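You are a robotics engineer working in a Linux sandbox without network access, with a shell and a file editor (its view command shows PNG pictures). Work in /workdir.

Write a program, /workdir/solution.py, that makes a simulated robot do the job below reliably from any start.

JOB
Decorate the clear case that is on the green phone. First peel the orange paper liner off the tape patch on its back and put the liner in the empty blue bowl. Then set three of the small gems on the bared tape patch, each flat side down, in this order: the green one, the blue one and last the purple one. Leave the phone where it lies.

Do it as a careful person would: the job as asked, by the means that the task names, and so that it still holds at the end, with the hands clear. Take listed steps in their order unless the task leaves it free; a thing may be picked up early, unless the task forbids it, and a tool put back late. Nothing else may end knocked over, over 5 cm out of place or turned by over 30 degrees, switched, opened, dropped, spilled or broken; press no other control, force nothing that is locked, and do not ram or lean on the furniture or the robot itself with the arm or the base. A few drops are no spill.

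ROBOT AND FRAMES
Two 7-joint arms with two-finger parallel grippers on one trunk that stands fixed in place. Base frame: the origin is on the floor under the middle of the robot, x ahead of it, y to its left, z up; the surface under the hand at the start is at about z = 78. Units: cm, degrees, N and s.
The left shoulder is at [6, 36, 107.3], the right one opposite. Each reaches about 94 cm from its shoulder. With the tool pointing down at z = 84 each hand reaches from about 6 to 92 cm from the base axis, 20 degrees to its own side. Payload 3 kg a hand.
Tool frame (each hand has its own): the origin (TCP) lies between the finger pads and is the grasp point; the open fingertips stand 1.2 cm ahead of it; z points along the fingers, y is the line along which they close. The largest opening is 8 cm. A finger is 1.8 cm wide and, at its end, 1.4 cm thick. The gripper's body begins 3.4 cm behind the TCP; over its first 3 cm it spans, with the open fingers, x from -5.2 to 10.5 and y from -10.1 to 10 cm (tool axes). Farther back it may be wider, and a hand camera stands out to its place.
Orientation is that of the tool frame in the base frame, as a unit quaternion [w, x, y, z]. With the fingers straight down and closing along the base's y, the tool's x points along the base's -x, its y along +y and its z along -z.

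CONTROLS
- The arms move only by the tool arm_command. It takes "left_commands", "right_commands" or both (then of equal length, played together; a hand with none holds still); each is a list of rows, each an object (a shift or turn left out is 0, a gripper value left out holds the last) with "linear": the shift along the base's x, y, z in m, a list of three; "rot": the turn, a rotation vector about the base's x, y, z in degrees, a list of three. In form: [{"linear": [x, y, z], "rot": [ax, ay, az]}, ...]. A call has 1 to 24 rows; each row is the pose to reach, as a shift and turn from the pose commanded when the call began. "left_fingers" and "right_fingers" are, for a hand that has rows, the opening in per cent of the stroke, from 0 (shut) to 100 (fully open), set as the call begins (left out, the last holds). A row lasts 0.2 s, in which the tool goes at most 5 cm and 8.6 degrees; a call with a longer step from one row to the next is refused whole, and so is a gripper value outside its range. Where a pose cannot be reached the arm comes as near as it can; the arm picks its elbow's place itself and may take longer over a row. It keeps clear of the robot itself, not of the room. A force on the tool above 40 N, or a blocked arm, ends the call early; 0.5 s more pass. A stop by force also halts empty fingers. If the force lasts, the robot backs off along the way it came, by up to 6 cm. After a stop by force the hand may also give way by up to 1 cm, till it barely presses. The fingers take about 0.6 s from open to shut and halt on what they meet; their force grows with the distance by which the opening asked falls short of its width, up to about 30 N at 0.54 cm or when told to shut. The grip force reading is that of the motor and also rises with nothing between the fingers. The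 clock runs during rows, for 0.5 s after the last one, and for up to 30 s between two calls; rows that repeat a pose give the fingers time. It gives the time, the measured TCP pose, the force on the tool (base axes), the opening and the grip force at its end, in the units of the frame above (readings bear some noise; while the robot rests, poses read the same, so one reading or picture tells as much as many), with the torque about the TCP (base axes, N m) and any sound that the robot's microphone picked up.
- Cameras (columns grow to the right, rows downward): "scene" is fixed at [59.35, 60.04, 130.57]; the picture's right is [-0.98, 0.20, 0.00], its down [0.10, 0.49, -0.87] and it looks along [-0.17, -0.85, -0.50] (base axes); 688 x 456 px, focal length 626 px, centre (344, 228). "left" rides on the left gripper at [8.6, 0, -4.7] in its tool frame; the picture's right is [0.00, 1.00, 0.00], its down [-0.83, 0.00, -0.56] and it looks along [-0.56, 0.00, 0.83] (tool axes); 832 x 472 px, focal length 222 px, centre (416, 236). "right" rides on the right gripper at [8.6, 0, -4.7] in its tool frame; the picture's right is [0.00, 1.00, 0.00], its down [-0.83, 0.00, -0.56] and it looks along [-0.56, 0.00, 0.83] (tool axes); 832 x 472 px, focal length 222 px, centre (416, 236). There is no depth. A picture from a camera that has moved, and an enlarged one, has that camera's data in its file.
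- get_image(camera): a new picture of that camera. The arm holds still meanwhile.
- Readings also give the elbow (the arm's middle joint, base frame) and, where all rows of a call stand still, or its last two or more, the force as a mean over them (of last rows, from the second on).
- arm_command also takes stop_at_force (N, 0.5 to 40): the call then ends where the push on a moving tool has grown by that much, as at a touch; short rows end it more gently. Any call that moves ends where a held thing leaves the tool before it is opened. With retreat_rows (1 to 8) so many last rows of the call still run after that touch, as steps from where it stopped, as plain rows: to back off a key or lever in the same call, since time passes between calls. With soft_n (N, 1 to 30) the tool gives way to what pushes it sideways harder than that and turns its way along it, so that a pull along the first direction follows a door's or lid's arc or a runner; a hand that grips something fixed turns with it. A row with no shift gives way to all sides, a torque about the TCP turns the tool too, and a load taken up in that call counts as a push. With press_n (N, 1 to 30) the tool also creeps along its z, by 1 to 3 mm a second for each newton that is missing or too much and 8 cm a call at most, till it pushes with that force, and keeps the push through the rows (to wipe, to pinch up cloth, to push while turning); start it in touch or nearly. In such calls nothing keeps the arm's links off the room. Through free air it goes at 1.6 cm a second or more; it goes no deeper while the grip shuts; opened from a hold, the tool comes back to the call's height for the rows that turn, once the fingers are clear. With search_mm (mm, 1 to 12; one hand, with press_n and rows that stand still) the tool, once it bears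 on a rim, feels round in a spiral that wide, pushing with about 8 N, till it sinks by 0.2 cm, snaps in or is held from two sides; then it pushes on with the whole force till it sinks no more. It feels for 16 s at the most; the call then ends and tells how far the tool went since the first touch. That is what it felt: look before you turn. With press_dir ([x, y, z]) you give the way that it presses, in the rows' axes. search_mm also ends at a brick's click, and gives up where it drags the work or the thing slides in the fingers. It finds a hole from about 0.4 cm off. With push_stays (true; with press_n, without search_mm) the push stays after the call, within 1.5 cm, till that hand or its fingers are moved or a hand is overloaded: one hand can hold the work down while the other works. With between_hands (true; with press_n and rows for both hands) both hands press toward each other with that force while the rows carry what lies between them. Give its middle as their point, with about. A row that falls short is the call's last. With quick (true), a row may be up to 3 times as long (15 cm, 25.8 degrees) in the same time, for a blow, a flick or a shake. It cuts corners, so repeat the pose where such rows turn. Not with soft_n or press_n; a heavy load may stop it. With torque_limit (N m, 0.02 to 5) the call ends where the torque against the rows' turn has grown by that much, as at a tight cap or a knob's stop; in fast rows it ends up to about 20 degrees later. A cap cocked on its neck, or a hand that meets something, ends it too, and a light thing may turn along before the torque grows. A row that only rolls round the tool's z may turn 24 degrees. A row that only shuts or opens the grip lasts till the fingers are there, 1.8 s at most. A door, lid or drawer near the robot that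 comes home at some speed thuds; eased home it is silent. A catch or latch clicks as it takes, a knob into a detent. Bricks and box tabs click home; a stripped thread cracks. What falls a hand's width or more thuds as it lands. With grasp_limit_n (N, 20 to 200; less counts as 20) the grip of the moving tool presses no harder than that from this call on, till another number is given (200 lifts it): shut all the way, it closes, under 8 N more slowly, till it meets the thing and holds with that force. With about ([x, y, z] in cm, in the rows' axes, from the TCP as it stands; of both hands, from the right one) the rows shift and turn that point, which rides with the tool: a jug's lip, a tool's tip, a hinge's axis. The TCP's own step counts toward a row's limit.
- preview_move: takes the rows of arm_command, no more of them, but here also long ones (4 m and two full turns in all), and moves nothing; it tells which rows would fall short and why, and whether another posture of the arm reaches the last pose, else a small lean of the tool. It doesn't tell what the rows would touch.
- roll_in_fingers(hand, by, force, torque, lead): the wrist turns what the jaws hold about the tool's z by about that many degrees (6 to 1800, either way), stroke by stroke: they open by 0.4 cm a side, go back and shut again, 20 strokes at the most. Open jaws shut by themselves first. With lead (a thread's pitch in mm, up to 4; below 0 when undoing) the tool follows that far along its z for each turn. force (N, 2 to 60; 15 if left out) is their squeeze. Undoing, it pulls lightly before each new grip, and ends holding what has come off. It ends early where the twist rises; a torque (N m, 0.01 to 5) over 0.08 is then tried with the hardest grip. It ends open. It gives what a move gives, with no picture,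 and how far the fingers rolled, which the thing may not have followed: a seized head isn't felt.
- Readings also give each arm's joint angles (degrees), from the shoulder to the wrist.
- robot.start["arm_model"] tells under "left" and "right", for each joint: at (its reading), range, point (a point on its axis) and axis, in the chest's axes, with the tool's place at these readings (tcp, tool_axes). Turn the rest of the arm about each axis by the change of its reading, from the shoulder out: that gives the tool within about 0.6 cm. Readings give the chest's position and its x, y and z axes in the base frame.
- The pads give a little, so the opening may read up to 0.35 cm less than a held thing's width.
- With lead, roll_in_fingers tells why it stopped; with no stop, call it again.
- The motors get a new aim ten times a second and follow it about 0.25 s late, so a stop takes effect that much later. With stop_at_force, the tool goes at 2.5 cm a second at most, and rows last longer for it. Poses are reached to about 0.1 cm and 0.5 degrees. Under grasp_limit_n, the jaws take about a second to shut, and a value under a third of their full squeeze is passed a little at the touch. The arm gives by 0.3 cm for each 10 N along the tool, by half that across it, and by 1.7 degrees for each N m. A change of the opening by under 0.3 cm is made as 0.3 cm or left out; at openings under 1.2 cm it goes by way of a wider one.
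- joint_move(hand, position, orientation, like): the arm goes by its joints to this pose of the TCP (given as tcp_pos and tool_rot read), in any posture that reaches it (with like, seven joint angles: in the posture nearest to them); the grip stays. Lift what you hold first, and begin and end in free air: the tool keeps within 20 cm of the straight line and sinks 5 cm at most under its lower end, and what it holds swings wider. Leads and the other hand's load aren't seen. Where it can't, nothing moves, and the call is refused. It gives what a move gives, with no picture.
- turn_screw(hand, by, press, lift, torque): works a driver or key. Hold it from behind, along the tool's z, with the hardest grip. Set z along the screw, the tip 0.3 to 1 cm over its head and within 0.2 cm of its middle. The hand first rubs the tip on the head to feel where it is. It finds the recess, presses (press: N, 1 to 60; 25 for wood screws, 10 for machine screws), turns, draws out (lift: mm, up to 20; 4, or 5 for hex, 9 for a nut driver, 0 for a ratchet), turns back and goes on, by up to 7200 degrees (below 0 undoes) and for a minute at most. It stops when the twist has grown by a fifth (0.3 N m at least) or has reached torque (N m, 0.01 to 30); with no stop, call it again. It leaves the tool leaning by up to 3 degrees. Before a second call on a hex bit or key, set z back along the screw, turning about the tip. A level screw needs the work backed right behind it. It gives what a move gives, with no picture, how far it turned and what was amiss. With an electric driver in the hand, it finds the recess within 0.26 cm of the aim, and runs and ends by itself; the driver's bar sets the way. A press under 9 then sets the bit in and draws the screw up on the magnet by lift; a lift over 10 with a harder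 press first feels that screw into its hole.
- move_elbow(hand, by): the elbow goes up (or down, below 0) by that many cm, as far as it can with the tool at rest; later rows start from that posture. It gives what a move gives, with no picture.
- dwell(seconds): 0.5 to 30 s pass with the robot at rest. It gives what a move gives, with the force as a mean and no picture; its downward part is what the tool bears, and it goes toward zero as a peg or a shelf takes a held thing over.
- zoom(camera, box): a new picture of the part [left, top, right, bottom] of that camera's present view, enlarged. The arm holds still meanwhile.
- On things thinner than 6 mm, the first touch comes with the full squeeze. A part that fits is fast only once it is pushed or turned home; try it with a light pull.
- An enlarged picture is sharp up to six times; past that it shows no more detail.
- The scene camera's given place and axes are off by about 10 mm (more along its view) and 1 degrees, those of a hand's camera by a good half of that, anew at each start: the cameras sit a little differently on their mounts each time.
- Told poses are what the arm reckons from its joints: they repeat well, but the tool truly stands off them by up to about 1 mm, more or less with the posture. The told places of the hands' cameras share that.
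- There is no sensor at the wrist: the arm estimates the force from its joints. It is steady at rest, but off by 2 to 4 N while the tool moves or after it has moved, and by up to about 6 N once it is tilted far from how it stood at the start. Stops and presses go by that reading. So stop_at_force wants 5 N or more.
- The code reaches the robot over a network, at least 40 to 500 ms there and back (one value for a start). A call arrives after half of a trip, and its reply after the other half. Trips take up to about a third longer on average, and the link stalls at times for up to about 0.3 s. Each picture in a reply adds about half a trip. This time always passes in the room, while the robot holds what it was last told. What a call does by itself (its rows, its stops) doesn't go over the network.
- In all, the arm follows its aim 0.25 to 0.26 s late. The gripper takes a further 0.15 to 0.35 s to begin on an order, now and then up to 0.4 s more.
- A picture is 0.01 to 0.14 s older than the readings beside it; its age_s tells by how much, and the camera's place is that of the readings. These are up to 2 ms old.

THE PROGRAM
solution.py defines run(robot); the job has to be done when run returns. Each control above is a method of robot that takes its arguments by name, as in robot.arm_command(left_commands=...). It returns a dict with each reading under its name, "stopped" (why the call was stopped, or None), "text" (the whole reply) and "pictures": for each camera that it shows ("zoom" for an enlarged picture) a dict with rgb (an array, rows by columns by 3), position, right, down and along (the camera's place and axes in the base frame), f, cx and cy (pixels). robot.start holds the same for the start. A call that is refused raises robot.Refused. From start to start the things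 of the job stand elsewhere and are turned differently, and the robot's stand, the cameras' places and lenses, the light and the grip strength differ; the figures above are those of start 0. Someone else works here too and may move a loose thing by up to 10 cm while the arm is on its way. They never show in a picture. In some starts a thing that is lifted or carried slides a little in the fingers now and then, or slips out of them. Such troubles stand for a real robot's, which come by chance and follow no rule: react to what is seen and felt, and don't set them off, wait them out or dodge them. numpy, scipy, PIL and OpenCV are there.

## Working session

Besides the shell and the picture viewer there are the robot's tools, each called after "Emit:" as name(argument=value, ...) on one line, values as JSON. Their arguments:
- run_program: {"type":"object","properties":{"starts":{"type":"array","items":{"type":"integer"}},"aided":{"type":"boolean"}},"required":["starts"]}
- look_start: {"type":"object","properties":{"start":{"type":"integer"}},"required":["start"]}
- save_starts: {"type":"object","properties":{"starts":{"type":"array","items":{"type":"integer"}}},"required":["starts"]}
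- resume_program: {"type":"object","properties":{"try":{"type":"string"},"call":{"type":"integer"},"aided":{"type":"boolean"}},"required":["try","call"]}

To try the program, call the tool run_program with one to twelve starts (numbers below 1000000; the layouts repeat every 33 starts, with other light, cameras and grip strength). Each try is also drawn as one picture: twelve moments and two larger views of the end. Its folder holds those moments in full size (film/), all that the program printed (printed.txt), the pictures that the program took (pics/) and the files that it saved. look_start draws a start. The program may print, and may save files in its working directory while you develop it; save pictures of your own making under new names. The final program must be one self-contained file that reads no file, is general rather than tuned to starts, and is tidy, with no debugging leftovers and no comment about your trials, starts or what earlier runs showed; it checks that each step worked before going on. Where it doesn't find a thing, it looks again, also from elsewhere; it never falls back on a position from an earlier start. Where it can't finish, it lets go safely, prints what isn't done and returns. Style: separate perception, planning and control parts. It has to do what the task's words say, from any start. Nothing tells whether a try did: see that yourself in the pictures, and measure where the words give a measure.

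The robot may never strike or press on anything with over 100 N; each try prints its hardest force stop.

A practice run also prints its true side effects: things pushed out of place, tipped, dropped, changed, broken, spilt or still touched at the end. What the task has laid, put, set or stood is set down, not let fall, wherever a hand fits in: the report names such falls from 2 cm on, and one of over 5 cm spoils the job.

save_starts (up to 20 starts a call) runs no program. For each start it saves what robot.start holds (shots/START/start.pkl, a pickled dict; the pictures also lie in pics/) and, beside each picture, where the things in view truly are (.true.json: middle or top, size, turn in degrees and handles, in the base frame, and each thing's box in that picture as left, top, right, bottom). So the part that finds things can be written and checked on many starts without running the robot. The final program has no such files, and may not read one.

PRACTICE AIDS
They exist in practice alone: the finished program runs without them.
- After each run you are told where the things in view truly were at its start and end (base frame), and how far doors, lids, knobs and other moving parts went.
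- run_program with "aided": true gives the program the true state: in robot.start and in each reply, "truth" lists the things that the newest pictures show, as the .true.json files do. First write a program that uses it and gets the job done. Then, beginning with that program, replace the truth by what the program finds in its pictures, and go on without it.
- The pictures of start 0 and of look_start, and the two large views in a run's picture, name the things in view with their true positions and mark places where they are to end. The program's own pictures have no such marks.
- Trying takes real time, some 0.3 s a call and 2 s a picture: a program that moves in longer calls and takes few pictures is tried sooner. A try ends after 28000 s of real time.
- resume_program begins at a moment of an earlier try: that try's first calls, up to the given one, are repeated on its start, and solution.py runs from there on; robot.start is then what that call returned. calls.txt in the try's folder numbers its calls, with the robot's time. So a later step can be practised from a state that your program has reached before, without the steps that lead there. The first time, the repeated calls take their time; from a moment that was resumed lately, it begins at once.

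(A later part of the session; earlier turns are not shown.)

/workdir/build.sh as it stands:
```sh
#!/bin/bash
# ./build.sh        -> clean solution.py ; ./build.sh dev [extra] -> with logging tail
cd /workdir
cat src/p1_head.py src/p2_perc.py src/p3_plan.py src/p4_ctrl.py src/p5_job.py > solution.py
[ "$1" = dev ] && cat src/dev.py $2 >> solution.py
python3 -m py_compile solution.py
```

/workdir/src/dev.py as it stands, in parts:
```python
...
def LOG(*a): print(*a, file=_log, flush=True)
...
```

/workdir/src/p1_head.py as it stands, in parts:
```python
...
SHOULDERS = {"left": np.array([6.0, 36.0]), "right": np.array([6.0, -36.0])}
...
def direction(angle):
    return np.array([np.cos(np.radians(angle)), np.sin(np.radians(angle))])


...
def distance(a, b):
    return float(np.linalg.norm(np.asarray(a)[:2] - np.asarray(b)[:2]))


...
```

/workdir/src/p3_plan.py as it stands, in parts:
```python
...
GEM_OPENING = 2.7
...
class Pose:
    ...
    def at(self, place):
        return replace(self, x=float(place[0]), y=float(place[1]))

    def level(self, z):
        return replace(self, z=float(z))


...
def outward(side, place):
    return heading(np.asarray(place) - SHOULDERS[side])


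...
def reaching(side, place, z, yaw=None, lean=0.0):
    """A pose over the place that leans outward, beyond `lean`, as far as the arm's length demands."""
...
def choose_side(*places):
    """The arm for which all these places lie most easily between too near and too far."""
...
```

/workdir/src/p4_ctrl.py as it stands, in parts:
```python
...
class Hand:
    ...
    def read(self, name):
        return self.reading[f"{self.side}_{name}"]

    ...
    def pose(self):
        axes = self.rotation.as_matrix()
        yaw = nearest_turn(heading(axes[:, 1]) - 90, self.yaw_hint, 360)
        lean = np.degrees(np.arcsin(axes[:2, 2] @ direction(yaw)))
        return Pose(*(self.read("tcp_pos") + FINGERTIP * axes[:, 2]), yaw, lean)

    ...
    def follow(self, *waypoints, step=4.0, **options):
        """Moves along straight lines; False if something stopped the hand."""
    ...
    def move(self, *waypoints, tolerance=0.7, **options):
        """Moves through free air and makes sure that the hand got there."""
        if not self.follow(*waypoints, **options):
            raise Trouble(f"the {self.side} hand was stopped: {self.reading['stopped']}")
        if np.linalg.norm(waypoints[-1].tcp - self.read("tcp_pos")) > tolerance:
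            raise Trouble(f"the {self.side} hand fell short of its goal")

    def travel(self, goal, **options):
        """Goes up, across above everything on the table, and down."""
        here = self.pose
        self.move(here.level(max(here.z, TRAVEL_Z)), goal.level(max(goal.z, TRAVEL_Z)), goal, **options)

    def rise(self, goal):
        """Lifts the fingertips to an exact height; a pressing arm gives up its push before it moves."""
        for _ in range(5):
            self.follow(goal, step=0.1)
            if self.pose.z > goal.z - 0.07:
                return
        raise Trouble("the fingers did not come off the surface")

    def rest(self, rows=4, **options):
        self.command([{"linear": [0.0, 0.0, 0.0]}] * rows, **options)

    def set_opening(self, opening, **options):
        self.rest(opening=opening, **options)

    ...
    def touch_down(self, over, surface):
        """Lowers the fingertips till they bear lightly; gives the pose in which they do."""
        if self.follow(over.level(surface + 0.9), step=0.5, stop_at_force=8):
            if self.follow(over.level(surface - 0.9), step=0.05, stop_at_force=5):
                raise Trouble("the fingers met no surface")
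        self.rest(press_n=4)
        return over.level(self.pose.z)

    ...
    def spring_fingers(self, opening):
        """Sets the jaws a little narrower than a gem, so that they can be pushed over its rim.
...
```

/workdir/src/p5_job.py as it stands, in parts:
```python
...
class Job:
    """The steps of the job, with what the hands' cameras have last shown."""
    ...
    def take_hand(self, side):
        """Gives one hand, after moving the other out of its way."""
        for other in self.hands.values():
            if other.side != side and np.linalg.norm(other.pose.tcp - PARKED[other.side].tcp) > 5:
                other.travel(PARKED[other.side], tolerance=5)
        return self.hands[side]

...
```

```bash
cd /workdir && cat > tmp/e_cyc.py <<'E'


VARIANTS = {}
def variant(f): VARIANTS[f.__name__] = f; return f
@variant
def A(h, c):
    for o in (2.35, 2.0, 1.65, 2.05): h.set_opening(o)
    h.rise(c.level(c.z + 0.65)); h.spring_fingers(1.42)
    h.move(c.level(c.z + 0.4), step=0.1); h.follow(c.level(c.z - 0.25), step=0.04); h.rest(rows=2)
def lateral(h, c, o1, ask=0.18):
    for o in (o1 + 0.64, o1 + 0.32, o1): h.set_opening(o)
    g = h.read('finger_gap'), h.read('grasp_force')
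    h.set_opening(o1 - ask)
    return g
@variant
def D(h, c): return lateral(h, c, 1.72)
USE, PAIRS = ('A', 'D'), 6
E
cat > tmp/e_cyc_run.py <<'E'

def run(robot):
    global LOG
    out = open('cyc.txt', 'w'); LOG = lambda *a: None
    job = Job(robot)
    G = [t['centre'] for t in robot.start['truth'] if t['name'] == 'flat-back gem' and t['centre'][2] < 78.4]
    B = [t['centre'] for t in robot.start['truth'] if t['name'] == 'soaking bowl'][0]
    rng = np.random.default_rng(int(abs(G[0][0] * 100 + G[0][1] * 7)))
    G = sorted(G, key=lambda g: -distance(g, B)); n = 0
    for g in G:
        g = np.array(g[:2]); side = choose_side(g); h = job.take_hand(side)
        if not 34 < distance(g, SHOULDERS[side]) < 77 or distance(g, B) < 17: continue
        def truth(look=False):
            r = robot.get_image(camera=side) if look else h.reading
            L = [t for t in r.get('truth', []) if t['name'] == 'flat-back gem' and distance(t['centre'], g) < 9]
            return min(L, key=lambda t: distance(t['centre'], g), default=None)
        z0 = None; home = None
        try:
            h.travel(reaching(side, g, 85), opening=GEM_OPENING); h.rest(rows=20); t = truth(True)
            while n < PAIRS * len(USE):
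                if t is None or t['tilt'] > 20: print('GEM LOST', t, file=out, flush=True); break
                g = np.array(t['centre'][:2]); home = g if home is None else home
                name = USE[n % len(USE)]
                p = reaching(side, g + rng.uniform(-.08, .08, 2), 78, outward(side, g) + rng.uniform(-20, 20))
                if z0 is None: h.move(p.level(80)); z0 = h.touch_down(p, 78).z
                else:
                    h.follow(p.level(z0 + 0.9), step=0.5, opening=GEM_OPENING); h.follow(p.level(z0 + 0.02), step=0.15); h.rest(press_n=4)
                c = p.level(h.pose.z); t0 = truth()
                if t0 is None or distance(t0['centre'], g) > 0.5:
                    h.follow(p.level(85)); t = truth(True); z0 = None; print('MOVED', file=out, flush=True); continue
                info = VARIANTS[name](h, c); st = h.reading['stopped']
                a = h.read('finger_gap'), h.read('grasp_force'), h.read('wrist_force')[2]; t1 = truth()
                h.follow(c.level(c.z + 2.2), step=0.4); t2 = truth(); n += 1
                held = t2 is not None and t2['centre'][2] > 79.2
                print(name, 'OK' if held and t2['tilt'] < 20 else 'BAD', 'pre', info, 'grip', a, t1 and (t1['centre'][2], t1['tilt']), 'up', h.read('finger_gap'), h.read('grasp_force'),
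                      t2 and (round(t2['centre'][2] - h.pose.z - (78 - c.z), 2), t2['tilt']), 'rel', round((t0['yaw'] - p.yaw) % 36), h.reading['text'].count('stops so far') and h.reading['text'].split('stops so far')[1][:26], 'STOP' if st else '', file=out, flush=True)
                q = c.at(home) if held else c
                if held: h.follow(q.level(c.z + 0.7), step=0.6); h.follow(q.level(c.z + 0.03), step=0.12)
                h.set_opening(2.2)
                h.follow(q.level(c.z + 1.0), step=0.3)
                t = truth()
                if t is None or distance(t['centre'], q.place) > 0.5 or t['tilt'] > 20:
                    h.follow(q.level(85), opening=GEM_OPENING); t = truth(True)
                    if t is not None: h.follow(q.at(t['centre'][:2]).level(85))
        except (Trouble, robot.Refused) as e:
            print('TROUBLE', e, file=out, flush=True)
        h.follow(h.pose.level(90), opening=GEM_OPENING)
        if n >= PAIRS * len(USE): break
E
cat tmp/e_cyc.py tmp/e_cyc_run.py > tmp/e.py; ./build.sh dev tmp/e.py
```

```text
(no output)
```

Emit:
run_program(starts=[19,8], aided=true)

```text
start 19: the program ran to its end; ended at 323 s after 189 calls; force stops 0; side effects: none; picture: runs/037_start19/film.png
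truly, at the start (base frame, cm): orange tape liner middle [63.6, -0.1, 79.0], its own corners [[58.1, 2.1, 79.0], [58.5, -3.0, 79.0], [69.0, -2.2, 79.0], [68.6, 2.9, 79.0]], 100% lying open; soaking bowl middle [38.7, -33.4, 81.0], turned -158.0 degrees; flat-back gem middle [72.4, -9.6, 78.2], turned -122.0 degrees; taped case back top [63.7, 0.0, 79.0], turned -86.0 degrees; flat-back gem middle [31.4, 2.3, 78.2], turned -25.0 degrees; flat-back gem middle [33.7, -1.2, 78.2], turned -99.0 degrees; water bead pouch middle [64.7, 11.4, 78.6]; denim phone case middle [67.0, -33.5, 78.9], turned -89.0 degrees; bead bowl middle [69.0, 36.0, 80.8], turned -90.0 degrees; clear phone case middle [64.9, 0.1, 78.5], turned -86.0 degrees; phone middle [64.9, 0.1, 78.5], turned -86.0 degrees; yellow backdrop board middle [66.5, -38.5, 78.2], turned -91.0 degrees; denim pocket middle [62.2, -46.1, 78.6], its own corners [[58.0, -42.6, 78.5], [57.3, -48.6, 78.5], [62.2, -49.8, 78.8], [63.1, -42.6, 78.7]], 77% lying open; spoon middle [55.5, 36.0, 78.9], turned -82.0 degrees; charging pad middle [88.0, 23.5, 78.4], turned -90.0 degrees; rubber hand roller middle [85.1, -2.1, 78.8], turned -86.0 degrees
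truly, at the end (base frame, cm): orange tape liner middle [63.6, -0.1, 79.0], its own corners [[58.1, 2.1, 79.0], [58.5, -3.0, 79.0], [69.0, -2.2, 79.0], [68.6, 2.9, 79.0]], 100% lying open; soaking bowl middle [38.7, -33.4, 81.0], turned -158.0 degrees; flat-back gem middle [72.3, -9.7, 78.2], turned -118.0 degrees; taped case back top [63.7, 0.0, 79.0], turned -86.0 degrees; clear phone case middle [64.9, 0.1, 78.5], turned -86.0 degrees; phone middle [64.9, 0.1, 78.5], turned -86.0 degrees; rubber roll middle [85.5, -8.5, 79.3], turned to 0.0 degrees (shut 0.0, open 360.0); rubber hand roller middle [85.1, -2.1, 78.8], turned -86.0 degrees; flat-back gem middle [87.1, -18.1, 78.6], turned -39.0 degrees; gem dish middle [88.5, -20.0, 78.7], turned -90.0 degrees; flat-back gem middle [88.5, -22.3, 78.6], turned -90.0 degrees; water bead pouch middle [64.7, 11.4, 78.6]; denim phone case middle [67.0, -33.5, 78.9], turned -89.0 degrees; double-sided tape roll middle [97.5, -2.0, 80.5], turned -90.0 degrees; yellow backdrop board middle [66.5, -38.5, 78.2], turned -91.0 degrees; sponge middle [98.0, 11.0, 79.6]
truly, parts that move: loaded glue stick slides from 0 (shut) to 46 (open) mm: 0 at the start, 0 to 0 on the way, 0 at the end; glue gun switch slides from 0 (shut) to 8 (open) mm: -0 at the start, -0 to -0 on the way, -0 at the end; glue gun trigger slides from 0 (shut) to 11 (open) mm: -0 at the start, -0 to -0 on the way, -0 at the end; rubber roll turns from 0 (shut) to 360 (open) degrees: 0 at the start, 0 to 0 on the way, 0 at the end; phone volume up key slides from 0 (shut) to 0 (open) mm: -0 at the start, -0 to -0 on the way, -0 at the end; phone volume down key slides from 0 (shut) to 0 (open) mm: -0 at the start, -0 to -0 on the way, -0 at the end

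start 8: the program ran to its end; ended at 365 s after 190 calls; force stops 0; side effects: none; picture: runs/037_start8/film.png
truly, at the start (base frame, cm): orange tape liner middle [63.6, -0.1, 79.0], its own corners [[58.1, 2.1, 79.0], [58.5, -3.0, 79.0], [69.0, -2.2, 79.0], [68.6, 2.9, 79.0]], 100% lying open; soaking bowl middle [43.9, -38.8, 81.0], turned 93.0 degrees; flat-back gem middle [48.4, -11.9, 78.2], turned -51.0 degrees; taped case back top [63.7, 0.0, 79.0], turned -86.0 degrees; flat-back gem middle [41.0, 20.1, 78.2], turned 21.0 degrees; flat-back gem middle [26.4, 2.6, 78.2], turned -124.0 degrees; spoon middle [55.5, 36.0, 78.9], turned -82.0 degrees; water bead pouch middle [64.7, 11.4, 78.6]; bead bowl middle [69.0, 36.0, 80.8], turned -90.0 degrees; denim phone case middle [67.0, -33.5, 78.9], turned -89.0 degrees; yellow backdrop board middle [66.5, -38.5, 78.2], turned -91.0 degrees; denim pocket middle [62.2, -46.1, 78.6], its own corners [[58.0, -42.6, 78.5], [57.3, -48.6, 78.5], [62.2, -49.8, 78.8], [63.1, -42.6, 78.7]], 77% lying open; clear phone case middle [64.9, 0.1, 78.5], turned -86.0 degrees; phone middle [64.9, 0.1, 78.5], turned -86.0 degrees; brass jeans button middle [72.0, -46.5, 78.6], turned -90.0 degrees; dry beads jar lid middle [86.0, 39.0, 83.0], turned -90.0 degrees
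truly, at the end (base frame, cm): orange tape liner middle [63.6, -0.1, 79.0], its own corners [[58.1, 2.1, 79.0], [58.5, -3.0, 79.0], [69.0, -2.2, 79.0], [68.6, 2.9, 79.0]], 100% lying open; flat-back gem middle [48.4, -11.9, 78.2], turned -51.0 degrees; taped case back top [63.7, 0.0, 79.0], turned -86.0 degrees; flat-back gem middle [40.7, 20.2, 78.2], turned 0.0 degrees; flat-back gem middle [26.4, 2.6, 78.2], turned -124.0 degrees; spoon middle [55.5, 36.0, 78.9], turned -82.0 degrees; water bead pouch middle [64.7, 11.4, 78.6]; clear phone case middle [64.9, 0.1, 78.5], turned -86.0 degrees; phone middle [64.9, 0.1, 78.5], turned -86.0 degrees; bead bowl middle [69.0, 36.0, 80.8], turned -90.0 degrees
truly, parts that move: loaded glue stick slides from 0 (shut) to 46 (open) mm: 0 at the start, 0 to 0 on the way, 0 at the end
```

```bash
cd /workdir && cat runs/037_start*/cyc.txt | cut -c1-150
```

```text
A OK pre None grip (1.46, 2.0, 6.1) (78.2, 0) up 1.48 2.3 (np.float64(0.25), 0) rel 36 0 
D BAD pre (1.72, 0.8) grip (1.72, 0.5, 3.8) (78.2, 0) up 1.72 0.0 (np.float64(-1.78), 0) rel 33 0 
A OK pre None grip (1.45, 2.6, 7.6) (78.2, 0) up 1.45 2.8 (np.float64(0.19), 0) rel 18 0 
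D BAD pre (1.72, 1.4) grip (1.72, 1.3, 6.1) (78.2, 0) up 1.68 0.0 (np.float64(-1.68), 0) rel 31 0 
A OK pre None grip (1.45, 1.6, 5.2) (78.2, 0) up 1.46 2.3 (np.float64(0.17), 0) rel 34 0 
D BAD pre (1.7, 0.1) grip (1.7, 0.1, 5.2) (78.2, 0) up 1.7 0.1 (np.float64(-1.72), 0) rel 21 0 
A OK pre None grip (1.43, 2.2, 5.4) (78.2, 0) up 1.45 1.9 (np.float64(0.13), 0) rel 24 0 
D OK pre (1.77, 0.6) grip (1.53, 3.0, 3.9) (78.3, 0) up 1.51 2.0 (np.float64(0.24), 0) rel 6 0 
A OK pre None grip (1.46, 2.2, 4.0) (78.2, 0) up 1.48 2.2 (np.float64(0.17), 0) rel 30 0 
D BAD pre (1.72, 0.1) grip (1.72, 0.1, 4.6) (78.2, 0) up 1.7 0.0 (np.float64(-1.66), 0) rel 23 0 
A OK pre None grip (1.46, 1.5, 4.1) (78.2, 0) up 1.48 2.2 (np.float64(0.25), 0) rel 8 0 
D BAD pre (1.72, 0.2) grip (1.72, 0.9, 3.1) (78.2, 0) up 1.7 0.0 (np.float64(-1.76), 0) rel 30 0 
A OK pre None grip (1.48, 2.3, 5.5) (78.2, 0) up 1.48 2.3 (np.float64(0.2), 0) rel 19 0 
D BAD pre (1.71, 0.8) grip (1.71, 0.7, 5.3) (78.2, 0) up 1.69 0.0 (np.float64(-1.81), 0) rel 12 0 
A OK pre None grip (1.46, 3.0, 7.6) (78.2, 0) up 1.47 2.6 (np.float64(0.27), 0) rel 3 0 
D BAD pre (1.67, 0.0) grip (1.67, 0.0, 1.8) (78.2, 0) up 1.67 0.0 (np.float64(-1.98), 0) rel 34 0 
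A OK pre None grip (1.46, 2.7, 7.7) (78.2, 0) up 1.47 3.2 (np.float64(0.21), 0) rel 20 0 
D OK pre (1.77, 0.0) grip (1.5, 1.2, 3.4) (78.3, 1) up 1.5 1.4 (np.float64(0.25), 0) rel 2 0 
A OK pre None grip (1.48, 2.0, 7.7) (78.2, 0) up 1.48 1.6 (np.float64(0.23), 0) rel 5 0 
D BAD pre (1.68, 0.0) grip (1.68, 0.0, 4.7) (78.2, 0) up 1.68 0.1 (np.float64(-1.86), 0) rel 10 0 
A OK pre None grip (1.45, 2.9, 7.3) (78.2, 0) up 1.46 2.5 (np.float64(0.21), 0) rel 23 0 
D BAD pre (1.76, 0.1) grip (1.47, 0.5, 5.6) (78.5, 20) up 1.47 0.5 (np.float64(0.46), 20) rel 15 0 
A OK pre None grip (1.48, 2.5, 5.7) (78.2, 0) up 1.45 1.3 (np.float64(0.23), 0) rel 10 0 
D BAD pre (1.79, 1.6) grip (1.53, 1.0, 2.8) (78.3, 0) up 1.48 0.0 (np.float64(-1.92), 0) rel 4 0 
```

```bash
cd /workdir
cat > tmp/e_cyc.py <<'E'


def wedge(h, c, o, depth=0.25, step=0.04):
    h.set_opening(o); h.set_opening(o + 0.11); g = h.read('finger_gap')
    h.move(c.level(c.z + 0.4), step=0.1); h.follow(c.level(c.z - depth), step=step); h.rest(rows=2)
    return g
VARIANTS = {'A': lambda h, c: wedge(h, c, 1.42), 'F': lambda h, c: wedge(h, c, 1.47),
            'C': lambda h, c: wedge(h, c, 1.36), 'B': lambda h, c: wedge(h, c, 1.42, 0.1, 0.022)}
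USE, PAIRS = ('A', 'F', 'C', 'B'), 100
E
cat > tmp/e_cyc_run.py <<'E'

def run(robot):
    global LOG
    out = open('cyc.txt', 'w'); LOG = lambda *a: None
    job = Job(robot)
    G = [t['centre'] for t in robot.start['truth'] if t['name'] == 'flat-back gem' and t['centre'][2] < 78.4]
    B = [t['centre'] for t in robot.start['truth'] if t['name'] == 'soaking bowl'][0]
    rng = np.random.default_rng(int(abs(G[0][0] * 100 + G[0][1] * 7)))
    G = sorted(G, key=lambda g: -distance(g, B)); n = 0
    for g in G:
        g = np.array(g[:2]); side = choose_side(g); h = job.take_hand(side)
        if not 34 < distance(g, SHOULDERS[side]) < 77 or distance(g, B) < 17: continue
        def truth(look=False):
            r = robot.get_image(camera=side) if look else h.reading
            L = [t for t in r.get('truth', []) if t['name'] == 'flat-back gem' and distance(t['centre'], g) < 9]
            return min(L, key=lambda t: distance(t['centre'], g), default=None)
        c = None
        try:
            h.travel(reaching(side, g, 85), opening=GEM_OPENING); h.rest(rows=20); t = truth(True)
            while n < PAIRS * len(USE):
                if t is None or t['tilt'] > 20: print('GEM LOST', t, file=out, flush=True); break
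                g = np.array(t['centre'][:2])
                if c is None or n % 20 == 0 or distance(g, c.place) > 0.25:
                    p = reaching(side, g, 78, outward(side, g) + rng.uniform(-20, 20))
                    h.follow(h.pose.level(80), opening=GEM_OPENING); h.move(p.level(80)); c = h.touch_down(p, 78)
                    for o in (2.35, 2.0, 1.65, 2.07): h.set_opening(o)
                    h.rise(c.level(c.z + 0.65)); t = truth()
                    if t is None or distance(t['centre'], c.place) > 0.3:
                        h.follow(p.level(85)); t = truth(True); c = None; print('MOVED', file=out, flush=True); continue
                    base = c
                name = USE[n % len(USE)]
                c = replace(c, yaw=base.yaw + rng.uniform(-18, 18))
                p = c.at(c.place + rng.uniform(-.1, .1) * direction(c.yaw))
                h.move(p.level(c.z + 0.65), step=0.3); t0 = truth()
                info = VARIANTS[name](h, p); st = h.reading['stopped']
                a = h.read('finger_gap'), h.read('grasp_force'), h.read('wrist_force')[2]; t1 = truth()
                h.follow(p.level(c.z + 1.4), step=0.3); t2 = truth(); n += 1
                held = t2 is not None and t2['centre'][2] > 78.75 and distance(t2['centre'], p.place) < 1
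                print(name, 'OK' if held and t2['tilt'] < 20 else 'BAD', 'pre', info, 'grip', a, t1 and (t1['centre'][2], t1['tilt']), 'up', h.read('finger_gap'), h.read('grasp_force'),
                      t2 and (round(float(t2['centre'][2] - h.pose.z - (78 - c.z)), 2), t2['tilt']), 'rel', round((t0['yaw'] - p.yaw) % 36), h.reading['text'].count('stops so far') and h.reading['text'].split('stops so far')[1][:26], 'STOP' if st else '', file=out, flush=True)
                if held: h.follow(p.level(c.z + 0.5), p.level(c.z + 0.3), p.level(c.z + 0.15), p.level(c.z + 0.08), p.level(c.z + 0.03), step=0.4)
                h.set_opening(2.07)
                t = truth()
                if t is None or distance(t['centre'], c.place) > 0.5 or t['tilt'] > 20:
                    h.follow(c.level(85), opening=GEM_OPENING); t = truth(True); c = None
                    if t is not None: h.follow(p.at(t['centre'][:2]).level(85))
        except (Trouble, robot.Refused) as e:
            print('TROUBLE', e, file=out, flush=True)
        h.follow(h.pose.level(90), opening=GEM_OPENING)
        if n >= PAIRS * len(USE): break
E
cat > tmp/cs.py <<'E'
import sys,glob,re,collections,numpy as np
S=collections.defaultdict(list); other=[]
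for f in sorted(glob.glob(f'/workdir/runs/{sys.argv[1]}_start*/cyc.txt')):
    for l in open(f):
        m=re.match(r'(\w+) (OK|BAD) pre (\S+) grip \(([^)]*)\) (\([^)]*\)|None) up (\S+) (\S+) (\([^)]*\)|None)',l)
        if not m: other.append(f.split('/')[-2][4:]+' '+l.strip()[:60]); continue
        t2=eval(m[8]) or (9,99); g=eval(m[4])
        S[m[1]].append((m[2]=='OK',float(m[3]),g[0],g[1],g[2],float(m[7]),t2[0],t2[1],'STOP' in l))
        if m[2]=='BAD' or t2[1]>5 or t2[0]>0.42: other.append(f.split('/')[-2][4:]+' '+l.strip()[:120])
for k,v in S.items():
    v=np.array(v,float); ok=v[:,0]>0
    print(k,len(v),'bad',(~ok).sum(),'flip',((v[:,7]>60)&(v[:,7]!=99)).sum(),'tilted',(ok&(v[:,7]>2)).sum(),'stops',int(v[:,8].sum()),'pre',v[:,1].mean().round(3),v[:,1].std().round(3),'gf up pct',np.percentile(v[ok,5],[2,10,50,98]).round(1),'Fz',np.percentile(v[:,4],[2,50,98]).round(1))
print('\n'.join(other[:int(sys.argv[2]) if len(sys.argv)>2 else 40]))
E
cat tmp/e_cyc.py tmp/e_cyc_run.py > tmp/e.py; ./build.sh dev tmp/e.py
```

```text
(no output)
```

Emit:
run_program(starts=[19,8,9,7,28], aided=true)

```text
start 19: the program ran to its end; ended at 7564 s after 4110 calls; force stops 4, the hardest at 48 N; side effects: gem tipped; picture: runs/038_start19/film.png
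truly, at the start (base frame, cm): orange tape liner middle [63.6, -0.1, 79.0], its own corners [[58.1, 2.1, 79.0], [58.5, -3.0, 79.0], [69.0, -2.2, 79.0], [68.6, 2.9, 79.0]], 100% lying open; soaking bowl middle [38.7, -33.4, 81.0], turned -158.0 degrees; flat-back gem middle [72.4, -9.6, 78.2], turned -122.0 degrees; taped case back top [63.7, 0.0, 79.0], turned -86.0 degrees; flat-back gem middle [31.4, 2.3, 78.2], turned -25.0 degrees; flat-back gem middle [33.7, -1.2, 78.2], turned -99.0 degrees; water bead pouch middle [64.7, 11.4, 78.6]; denim phone case middle [67.0, -33.5, 78.9], turned -89.0 degrees; bead bowl middle [69.0, 36.0, 80.8], turned -90.0 degrees; clear phone case middle [64.9, 0.1, 78.5], turned -86.0 degrees; phone middle [64.9, 0.1, 78.5], turned -86.0 degrees; yellow backdrop board middle [66.5, -38.5, 78.2], turned -91.0 degrees; denim pocket middle [62.2, -46.1, 78.6], its own corners [[58.0, -42.6, 78.5], [57.3, -48.6, 78.5], [62.2, -49.8, 78.8], [63.1, -42.6, 78.7]], 77% lying open; spoon middle [55.5, 36.0, 78.9], turned -82.0 degrees; charging pad middle [88.0, 23.5, 78.4], turned -90.0 degrees; rubber hand roller middle [85.1, -2.1, 78.8], turned -86.0 degrees
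truly, at the end (base frame, cm): orange tape liner middle [63.6, -0.1, 79.0], its own corners [[58.1, 2.1, 79.0], [58.5, -3.0, 79.0], [69.0, -2.2, 79.0], [68.6, 2.9, 79.0]], 100% lying open; soaking bowl middle [38.7, -33.4, 81.0], turned -158.0 degrees; flat-back gem middle [76.3, -14.6, 78.2], turned -175.0 degrees; taped case back top [63.7, 0.0, 79.0], turned -86.0 degrees; flat-back gem middle [29.2, -3.2, 78.2], turned -63.0 degrees; flat-back gem middle [33.9, -1.4, 78.2], turned -99.0 degrees; clear phone case middle [64.9, 0.1, 78.5], turned -86.0 degrees; phone middle [64.9, 0.1, 78.5], turned -86.0 degrees; water bead pouch middle [64.7, 11.4, 78.6]; spoon middle [55.5, 36.0, 78.9], turned -82.0 degrees
truly, parts that move: loaded glue stick slides from 0 (shut) to 46 (open) mm: 0 at the start, 0 to 0 on the way, 0 at the end; glue gun switch slides from 0 (shut) to 8 (open) mm: -0 at the start, -0 to -0 on the way, -0 at the end; glue gun trigger slides from 0 (shut) to 11 (open) mm: -0 at the start, -0 to -0 on the way, -0 at the end; rubber roll turns from 0 (shut) to 360 (open) degrees: 0 at the start, 0 to 0 on the way, 0 at the end; phone volume up key slides from 0 (shut) to 0 (open) mm: -0 at the start, -0 to -0 on the way, -0 at the end; phone volume down key slides from 0 (shut) to 0 (open) mm: -0 at the start, -0 to -0 on the way, -0 at the end

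start 8: the program ran to its end; ended at 8641 s after 4171 calls; force stops 0; side effects: none; picture: runs/038_start8/film.png
truly, at the start (base frame, cm): orange tape liner middle [63.6, -0.1, 79.0], its own corners [[58.1, 2.1, 79.0], [58.5, -3.0, 79.0], [69.0, -2.2, 79.0], [68.6, 2.9, 79.0]], 100% lying open; soaking bowl middle [43.9, -38.8, 81.0], turned 93.0 degrees; flat-back gem middle [48.4, -11.9, 78.2], turned -51.0 degrees; taped case back top [63.7, 0.0, 79.0], turned -86.0 degrees; flat-back gem middle [41.0, 20.1, 78.2], turned 21.0 degrees; flat-back gem middle [26.4, 2.6, 78.2], turned -124.0 degrees; spoon middle [55.5, 36.0, 78.9], turned -82.0 degrees; water bead pouch middle [64.7, 11.4, 78.6]; bead bowl middle [69.0, 36.0, 80.8], turned -90.0 degrees; denim phone case middle [67.0, -33.5, 78.9], turned -89.0 degrees; yellow backdrop board middle [66.5, -38.5, 78.2], turned -91.0 degrees; denim pocket middle [62.2, -46.1, 78.6], its own corners [[58.0, -42.6, 78.5], [57.3, -48.6, 78.5], [62.2, -49.8, 78.8], [63.1, -42.6, 78.7]], 77% lying open; clear phone case middle [64.9, 0.1, 78.5], turned -86.0 degrees; phone middle [64.9, 0.1, 78.5], turned -86.0 degrees; brass jeans button middle [72.0, -46.5, 78.6], turned -90.0 degrees; dry beads jar lid middle [86.0, 39.0, 83.0], turned -90.0 degrees
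truly, at the end (base frame, cm): orange tape liner middle [63.6, -0.1, 79.0], its own corners [[58.1, 2.1, 79.0], [58.5, -3.0, 79.0], [69.0, -2.2, 79.0], [68.6, 2.9, 79.0]], 100% lying open; soaking bowl middle [43.9, -38.8, 81.0], turned 93.0 degrees; flat-back gem middle [48.4, -11.9, 78.2], turned -51.0 degrees; taped case back top [63.7, 0.0, 79.0], turned -86.0 degrees; flat-back gem middle [36.1, 12.3, 78.2], turned -29.0 degrees; flat-back gem middle [26.4, 2.6, 78.2], turned -124.0 degrees; spoon middle [55.5, 36.0, 78.9], turned -82.0 degrees; water bead pouch middle [64.7, 11.4, 78.6]; clear phone case middle [64.9, 0.1, 78.5], turned -86.0 degrees; phone middle [64.9, 0.1, 78.5], turned -86.0 degrees; bead bowl middle [69.0, 36.0, 80.8], turned -90.0 degrees
truly, parts that move: loaded glue stick slides from 0 (shut) to 46 (open) mm: 0 at the start, 0 to 0 on the way, 0 at the end

start 9: the program ran to its end; ended at 7136 s after 4109 calls; force stops 2, the hardest at 40 N; side effects: none; picture: runs/038_start9/film.png
truly, at the start (base frame, cm): orange tape liner middle [63.6, 4.9, 79.0], its own corners [[58.1, 7.1, 79.0], [58.5, 2.0, 79.0], [69.0, 2.8, 79.0], [68.6, 7.9, 79.0]], 100% lying open; soaking bowl middle [40.1, -32.1, 81.0], turned -155.0 degrees; flat-back gem middle [59.4, -11.2, 78.2], turned -127.0 degrees; taped case back top [63.7, 5.0, 79.0], turned -86.0 degrees; flat-back gem middle [35.9, 17.5, 78.2], turned -3.0 degrees; flat-back gem middle [42.0, 3.0, 78.2], turned 17.0 degrees; water bead pouch middle [64.7, 16.4, 78.6]; spoon middle [55.5, 41.0, 78.9], turned -82.0 degrees; clear phone case middle [64.9, 5.1, 78.5], turned -86.0 degrees; phone middle [64.9, 5.1, 78.5], turned -86.0 degrees; denim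 phone case middle [67.0, -28.5, 78.9], turned -89.0 degrees; bead bowl middle [69.0, 41.0, 80.8], turned -90.0 degrees; yellow backdrop board middle [66.5, -33.5, 78.2], turned -91.0 degrees; denim pocket middle [62.2, -41.1, 78.6], its own corners [[58.0, -37.6, 78.5], [57.3, -43.6, 78.5], [62.2, -44.8, 78.8], [63.1, -37.6, 78.7]], 77% lying open; brass jeans button middle [72.0, -41.5, 78.6], turned -90.0 degrees; rubber hand roller middle [85.1, 2.9, 78.8], turned -86.0 degrees
truly, at the end (base frame, cm): orange tape liner middle [63.6, 4.9, 79.0], its own corners [[58.1, 7.1, 79.0], [58.5, 2.0, 79.0], [69.0, 2.8, 79.0], [68.6, 7.9, 79.0]], 100% lying open; soaking bowl middle [40.1, -32.1, 81.0], turned -155.0 degrees; flat-back gem middle [59.4, -11.2, 78.2], turned -127.0 degrees; taped case back top [63.7, 5.0, 79.0], turned -86.0 degrees; flat-back gem middle [32.2, 12.0, 78.2], turned 56.0 degrees; flat-back gem middle [42.0, 3.0, 78.2], turned 17.0 degrees; water bead pouch middle [64.7, 16.4, 78.6]; clear phone case middle [64.9, 5.1, 78.5], turned -86.0 degrees; phone middle [64.9, 5.1, 78.5], turned -86.0 degrees; spoon middle [55.5, 41.0, 78.9], turned -82.0 degrees
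truly, parts that move: loaded glue stick slides from 0 (shut) to 46 (open) mm: 0 at the start, 0 to 0 on the way, 0 at the end; glue gun switch slides from 0 (shut) to 8 (open) mm: -0 at the start, -0 to -0 on the way, -0 at the end

start 7: the program ran to its end; ended at 8552 s after 4115 calls; force stops 1, the hardest at 40 N; side effects: none; picture: runs/038_start7/film.png
truly, at the start (base frame, cm): orange tape liner middle [68.6, -0.1, 79.0], its own corners [[63.1, 2.1, 79.0], [63.5, -3.0, 79.0], [74.0, -2.2, 79.0], [73.6, 2.9, 79.0]], 100% lying open; soaking bowl middle [41.2, -35.7, 81.0], turned -134.0 degrees; flat-back gem middle [67.0, -10.3, 78.2], turned 91.0 degrees; taped case back top [68.7, 0.0, 79.0], turned -86.0 degrees; flat-back gem middle [50.5, 23.2, 78.2], turned 89.0 degrees; flat-back gem middle [32.7, 0.5, 78.2], turned 62.0 degrees; water bead pouch middle [69.7, 11.4, 78.6]; denim phone case middle [72.0, -33.5, 78.9], turned -89.0 degrees; spoon middle [60.5, 36.0, 78.9], turned -82.0 degrees; bead bowl middle [74.0, 36.0, 80.8], turned -90.0 degrees; yellow backdrop board middle [71.5, -38.5, 78.2], turned -91.0 degrees; clear phone case middle [69.9, 0.1, 78.5], turned -86.0 degrees; phone middle [69.9, 0.1, 78.5], turned -86.0 degrees; denim pocket middle [67.2, -46.1, 78.6], its own corners [[63.0, -42.6, 78.5], [62.3, -48.6, 78.5], [67.2, -49.8, 78.8], [68.1, -42.6, 78.7]], 77% lying open; charging pad middle [93.0, 23.5, 78.4], turned -90.0 degrees; brass jeans button middle [77.0, -46.5, 78.6], turned -90.0 degrees
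truly, at the end (base frame, cm): orange tape liner middle [68.6, -0.1, 79.0], its own corners [[63.1, 2.1, 79.0], [63.5, -3.0, 79.0], [74.0, -2.2, 79.0], [73.6, 2.9, 79.0]], 100% lying open; soaking bowl middle [41.2, -35.7, 81.0], turned -134.0 degrees; flat-back gem middle [67.0, -10.3, 78.2], turned 91.0 degrees; taped case back top [68.7, 0.0, 79.0], turned -86.0 degrees; flat-back gem middle [46.5, 23.5, 78.2], turned 115.0 degrees; flat-back gem middle [32.7, 0.5, 78.2], turned 62.0 degrees; spoon middle [60.5, 36.0, 78.9], turned -82.0 degrees; water bead pouch middle [69.7, 11.4, 78.6]; bead bowl middle [74.0, 36.0, 80.8], turned -90.0 degrees; clear phone case middle [69.9, 0.1, 78.5], turned -86.0 degrees; phone middle [69.9, 0.1, 78.5], turned -86.0 degrees; loaded glue stick middle [69.8, -66.4, 90.7], slid to 0.0 (shut 0.0, open 4.6); glue gun plug middle [60.0, -79.2, 93.4], turned 180.0 degrees
truly, parts that move: rubber roll turns from 0 (shut) to 360 (open) degrees: 0 at the start, 0 to 0 on the way, 0 at the end; loaded glue stick slides from 0 (shut) to 46 (open) mm: 0 at the start, 0 to 0 on the way, 0 at the end

start 28: the program ran to its end; ended at 7288 s after 4080 calls; force stops 3, the hardest at 42 N; side effects: gem tipped; picture: runs/038_start28/film.png
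truly, at the start (base frame, cm): orange tape liner middle [68.6, 4.9, 79.0], its own corners [[63.2, 7.1, 79.0], [63.5, 2.0, 79.0], [74.0, 2.8, 79.0], [73.6, 7.9, 79.0]], 100% lying open; soaking bowl middle [39.9, -25.7, 81.0], turned 174.0 degrees; flat-back gem middle [63.9, -2.5, 78.2], turned 3.0 degrees; taped case back top [68.7, 5.0, 79.0], turned -86.0 degrees; flat-back gem middle [42.1, 35.0, 78.2], turned 174.0 degrees; flat-back gem middle [43.0, -1.0, 78.2], turned -139.0 degrees; spoon middle [60.5, 41.0, 78.9], turned -82.0 degrees; denim phone case middle [72.0, -28.5, 78.9], turned -89.0 degrees; bead bowl middle [74.0, 41.0, 80.8], turned -90.0 degrees; yellow backdrop board middle [71.5, -33.5, 78.2], turned -91.0 degrees; denim pocket middle [67.2, -41.2, 78.6], its own corners [[63.0, -37.6, 78.5], [62.3, -43.6, 78.5], [67.2, -44.8, 78.8], [68.1, -37.6, 78.7]], 77% lying open; water bead pouch middle [69.7, 16.4, 78.6]; brass jeans button middle [77.0, -41.5, 78.6], turned -90.0 degrees; dry beads jar lid middle [91.0, 44.0, 83.0], turned -90.0 degrees; clear phone case middle [69.9, 5.1, 78.5], turned -86.0 degrees; phone middle [69.9, 5.1, 78.5], turned -86.0 degrees
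truly, at the end (base frame, cm): orange tape liner middle [68.6, 4.9, 79.0], its own corners [[63.2, 7.1, 79.0], [63.5, 2.0, 79.0], [74.0, 2.8, 79.0], [73.6, 7.9, 79.0]], 100% lying open; soaking bowl middle [39.9, -25.7, 81.0], turned 174.0 degrees; flat-back gem middle [60.4, -5.0, 78.2], turned 3.0 degrees; taped case back top [68.7, 5.0, 79.0], turned -86.0 degrees; flat-back gem middle [39.5, 35.1, 78.2], turned 53.0 degrees; flat-back gem middle [43.0, -1.0, 78.2], turned -139.0 degrees; clear phone case middle [69.9, 5.1, 78.5], turned -86.0 degrees; phone middle [69.9, 5.1, 78.5], turned -86.0 degrees; water bead pouch middle [69.7, 16.4, 78.6]; denim phone case middle [72.0, -28.5, 78.9], turned -89.0 degrees; rubber roll middle [90.5, -3.5, 79.3], turned to 0.0 degrees (shut 0.0, open 360.0); rubber hand roller middle [90.1, 2.9, 78.8], turned -86.0 degrees; yellow backdrop board middle [71.5, -33.5, 78.2], turned -91.0 degrees; flat-back gem middle [92.1, -13.2, 78.6], turned -39.0 degrees; gem dish middle [93.5, -15.0, 78.7], turned -90.0 degrees; flat-back gem middle [93.5, -17.3, 78.6], turned -90.0 degrees
truly, parts that move: loaded glue stick slides from 0 (shut) to 46 (open) mm: 0 at the start, 0 to 0 on the way, 0 at the end; kitchen scale tare button slides from 0 (shut) to 2 (open) mm: -0 at the start, -0 to -0 on the way, -0 at the end; rubber roll turns from 0 (shut) to 360 (open) degrees: 0 at the start, 0 to 0 on the way, 0 at the end
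```

```bash
cd /workdir && python3 tmp/cs.py 038 50
```

```text
A 500 bad 7 flip 0 tilted 6 stops 0 pre 1.409 0.031 gf up pct [1.3 1.7 2.6 3.9] Fz [ 2.4  6.  10.5]
F 500 bad 11 flip 1 tilted 12 stops 0 pre 1.476 0.025 gf up pct [0.2 0.6 1.6 3. ] Fz [ 2.1  5.6 10.6]
C 500 bad 25 flip 0 tilted 5 stops 0 pre 1.348 0.033 gf up pct [1.9 2.4 3.2 4.7] Fz [ 3.2  6.6 15.6]
B 500 bad 7 flip 1 tilted 3 stops 0 pre 1.416 0.026 gf up pct [0.9 1.3 2.  3.6] Fz [0.8 4.2 9.4]
start19 MOVED
start19 A BAD pre 1.38 grip (1.38, 0.0, 12.8) (78.2, 1) up 1.38 0.1 (-0.33, 0) rel 12 0
start19 F BAD pre 1.45 grip (1.46, 0.3, 5.4) (78.6, 164) up 1.46 0.8 (0.58, 164) rel 4 0
start19 GEM LOST {'name': 'flat-back gem', 'centre': [76.3, -14.6, 7
start19 C BAD pre 1.38 grip (1.38, 0.0, 19.8) (78.2, 2) up 1.38 0.1 (-0.36, 0) rel 25 0
start19 B OK pre 1.45 grip (1.46, 1.6, 3.0) (78.4, 12) up 1.46 1.7 (0.42, 12) rel 28 : 1, the hardest at 40 N
start19 C BAD pre 1.34 grip (1.33, 0.1, 20.6) (78.2, 2) up 1.34 0.1 (-0.41, 0) rel 14 : 1, the hardest at 40 N
start19 A OK pre 1.39 grip (1.45, 2.0, 4.1) (78.4, 11) up 1.46 2.6 (0.38, 11) rel 8 : 2, the hardest at 46 N
start19 A BAD pre 1.41 grip (1.48, 2.6, 7.6) (78.2, 0) up 1.41 0.0 (-0.86, 2) rel 30 : 2, the hardest at 46 N
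start19 C BAD pre 1.33 grip (1.33, 0.1, 21.2) (78.2, 0) up 1.33 0.0 (-0.42, 0) rel 7 : 3, the hardest at 48 N
start19 C BAD pre 1.33 grip (1.34, 0.8, 20.0) (78.2, 1) up 1.33 0.0 (-0.48, 0) rel 26 : 3, the hardest at 48 N
start19 F BAD pre 1.51 grip (1.51, 0.0, 10.4) (78.2, 0) up 1.51 0.0 (-0.92, 0) rel 36 : 3, the hardest at 48 N
start19 C BAD pre 1.33 grip (1.33, 0.0, 21.1) (78.2, 2) up 1.33 0.0 (-0.39, 0) rel 4 : 4, the hardest at 48 N
start28 C BAD pre 1.41 grip (1.28, 30.8, 9.4) (78.2, 0) up 1.46 0.2 (-0.82, 0) rel 29 0
start28 B BAD pre 1.41 grip (1.41, 0.1, 2.0) (78.6, 119) up 1.41 0.1 (-1.09, 180) rel 8 : 3, the hardest at 42 N
start28 GEM LOST {'name': 'flat-back gem', 'centre': [39.5, 35.1, 78
start28 A OK pre 1.42 grip (1.47, 1.2, 3.8) (78.4, 13) up 1.47 1.1 (0.41, 13) rel 24 : 3, the hardest at 42 N
start28 A BAD pre 1.41 grip (1.41, 0.7, 13.1) (78.2, 1) up 1.41 0.1 (-0.33, 0) rel 35 : 3, the hardest at 42 N
start28 F BAD pre 1.52 grip (1.54, 0.0, 3.8) (78.2, 0) up 1.52 0.0 (-0.91, 0) rel 36 : 3, the hardest at 42 N
start28 F OK pre 1.5 grip (1.5, 0.1, 3.2) (78.3, 6) up 1.52 0.7 (0.37, 6) rel 12 : 3, the hardest at 42 N
start28 C BAD pre 1.31 grip (1.31, 0.1, 12.6) (78.2, 1) up 1.31 0.1 (-0.49, 0) rel 1 : 3, the hardest at 42 N
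start28 C BAD pre 1.31 grip (1.31, 0.3, 15.5) (78.2, 1) up 1.31 0.0 (-0.39, 0) rel 12 : 3, the hardest at 42 N
start28 B BAD pre 1.41 grip (1.41, 0.5, 19.3) (78.2, 2) up 1.41 0.2 (-0.27, 0) rel 15 : 3, the hardest at 42 N
start28 C BAD pre 1.34 grip (1.34, 0.2, 11.4) (78.2, 1) up 1.34 0.1 (-0.38, 0) rel 13 : 3, the hardest at 42 N
start28 C BAD pre 1.31 grip (1.57, 0.1, 13.6) (78.2, 1) up 1.58 0.1 (-0.37, 0) rel 27 : 3, the hardest at 42 N
start28 C BAD pre 1.41 grip (1.41, 0.0, 14.9) (78.2, 0) up 1.41 0.0 (-0.33, 0) rel 14 : 3, the hardest at 42 N
start7 B OK pre 1.43 grip (1.48, 1.6, 4.8) (78.4, 10) up 1.48 1.9 (0.39, 10) rel 25 0
start7 MOVED
start7 C BAD pre 1.33 grip (1.33, 0.0, 22.4) (78.2, 1) up 1.33 0.0 (-0.39, 0) rel 28 0
start7 C BAD pre 1.33 grip (1.36, 1.8, 21.5) (78.2, 0) up 1.33 0.1 (-0.35, 0) rel 21 0
start7 C BAD pre 1.35 grip (1.34, 0.0, 19.7) (78.2, 0) up 1.35 0.0 (-0.35, 0) rel 11 0
start7 B OK pre 1.44 grip (1.47, 0.8, 7.9) (78.4, 11) up 1.48 1.1 (0.44, 12) rel 12 0
start7 C OK pre 1.35 grip (1.44, 3.9, 9.2) (78.4, 12) up 1.44 3.7 (0.38, 12) rel 1 0
start7 C BAD pre 1.31 grip (1.33, 0.5, 21.1) (78.2, 2) up 1.31 0.0 (-0.41, 0) rel 3 0
start7 B BAD pre 1.46 grip (1.46, 0.6, 27.2) (78.2, 1) up 1.46 0.0 (-0.17, 0) rel 21 0
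start7 F OK pre 1.5 grip (1.51, 0.9, 7.5) (78.5, 8) up 1.52 1.2 (0.47, 8) rel 28 0
start7 C BAD pre 1.33 grip (1.31, 0.0, 21.2) (78.2, 0) up 1.33 0.1 (-0.37, 0) rel 2 0
start7 C BAD pre 1.33 grip (1.33, 0.1, 1.3) (78.2, 0) up 1.33 0.0 (-1.3, 0) rel 17 : 1, the hardest at 40 N
start7 F BAD pre 1.51 grip (1.52, 0.0, 9.0) (78.2, 0) up 1.51 0.1 (-0.9, 0) rel 1 : 1, the hardest at 40 N
start7 C OK pre 1.4 grip (1.44, 0.8, 6.0) (78.5, 17) up 1.44 2.1 (0.53, 17) rel 34 : 1, the hardest at 40 N
start8 C BAD pre 1.32 grip (1.32, 0.1, 12.5) (78.2, 1) up 1.32 0.1 (-0.48, 0) rel 19 0
start8 F BAD pre 1.5 grip (1.53, 0.8, 4.5) (78.2, 0) up 1.5 0.0 (-0.98, 0) rel 5 0
start8 F BAD pre 1.52 grip (1.53, 0.7, 6.9) (78.2, 0) up 1.52 0.0 (-0.92, 0) rel 31 0
start8 A BAD pre 1.38 grip (1.38, 0.1, 14.1) (78.2, 2) up 1.38 0.0 (-0.38, 0) rel 5 0
start8 F BAD pre 1.51 grip (1.54, 0.2, 3.2) (78.2, 0) up 1.51 0.1 (-0.91, 0) rel 29 0
start8 F OK pre 1.47 grip (1.5, 1.3, 4.5) (78.5, 4) up 1.5 0.6 (0.53, 4) rel 32 0
start8 B BAD pre 1.44 grip (1.47, 1.6, 1.1) (78.2, 0) up 1.44 0.1 (-1.07, 0) rel 5 0
start8 B BAD pre 1.38 grip (1.38, 0.0, 21.1) (78.2, 2) up 1.38 0.0 (-0.28, 0) rel 15 0
start8 C OK pre 1.4 grip (1.48, 2.8, 7.1) (78.4, 10) up 1.48 2.8 (0.34, 10) rel 13 0
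start8 C BAD pre 1.34 grip (1.35, 0.3, 14.8) (78.2, 1) up 1.34 0.1 (-0.38, 0) rel 31 0
```

```bash
cd /workdir
python3 - <<'E'
import glob,re,collections,numpy as np
R=[]
for f in sorted(glob.glob('/workdir/runs/038_start*/cyc.txt')):
    r=[]
    for l in open(f):
        m=re.match(r'(\w+) (OK|BAD) pre (\S+) grip \(([^)]*)\) (\([^)]*\)|None) up (\S+) (\S+) (\([^)]*\)|None)',l)
        if m: t2=eval(m[8]) or (9,99); r.append((m[1],m[2]=='OK',float(m[3]),t2[1],float(m[7]),eval(m[4])[2]))
    a=[x[2] for x in r if x[0]=='A']; print(f.split('/')[-2],np.mean(a).round(3),np.std(a).round(3)); R+=r
for lo in np.arange(1.28,1.54,0.03):
    b=[x for x in R if lo<=x[2]+1e-6<lo+0.03]
    print(round(lo,2),len(b),'bad',sum(not x[1] for x in b),'tilt>5',sum(x[3]>5 for x in b))
E
grep -c "^END None" runs/03[023]_start*/log.txt | grep -v ":0"; grep -h "^END" runs/03[023]_start*/log.txt | wc -l
```

```text
038_start19 1.413 0.032
038_start28 1.41 0.027
038_start7 1.405 0.033
038_start8 1.414 0.031
038_start9 1.405 0.03
1.28 0 bad 0 tilt>5 0
1.31 227 bad 13 tilt>5 0
1.34 158 bad 8 tilt>5 1
1.37 400 bad 6 tilt>5 1
1.4 379 bad 9 tilt>5 4
1.43 304 bad 3 tilt>5 4
1.46 362 bad 1 tilt>5 0
1.49 151 bad 6 tilt>5 3
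1.52 19 bad 4 tilt>5 0
runs/030_start7/log.txt:1
runs/032_start12/log.txt:2
runs/032_start15/log.txt:2
runs/032_start9/log.txt:2
runs/033_start19/log.txt:1
runs/033_start23/log.txt:1
116
```

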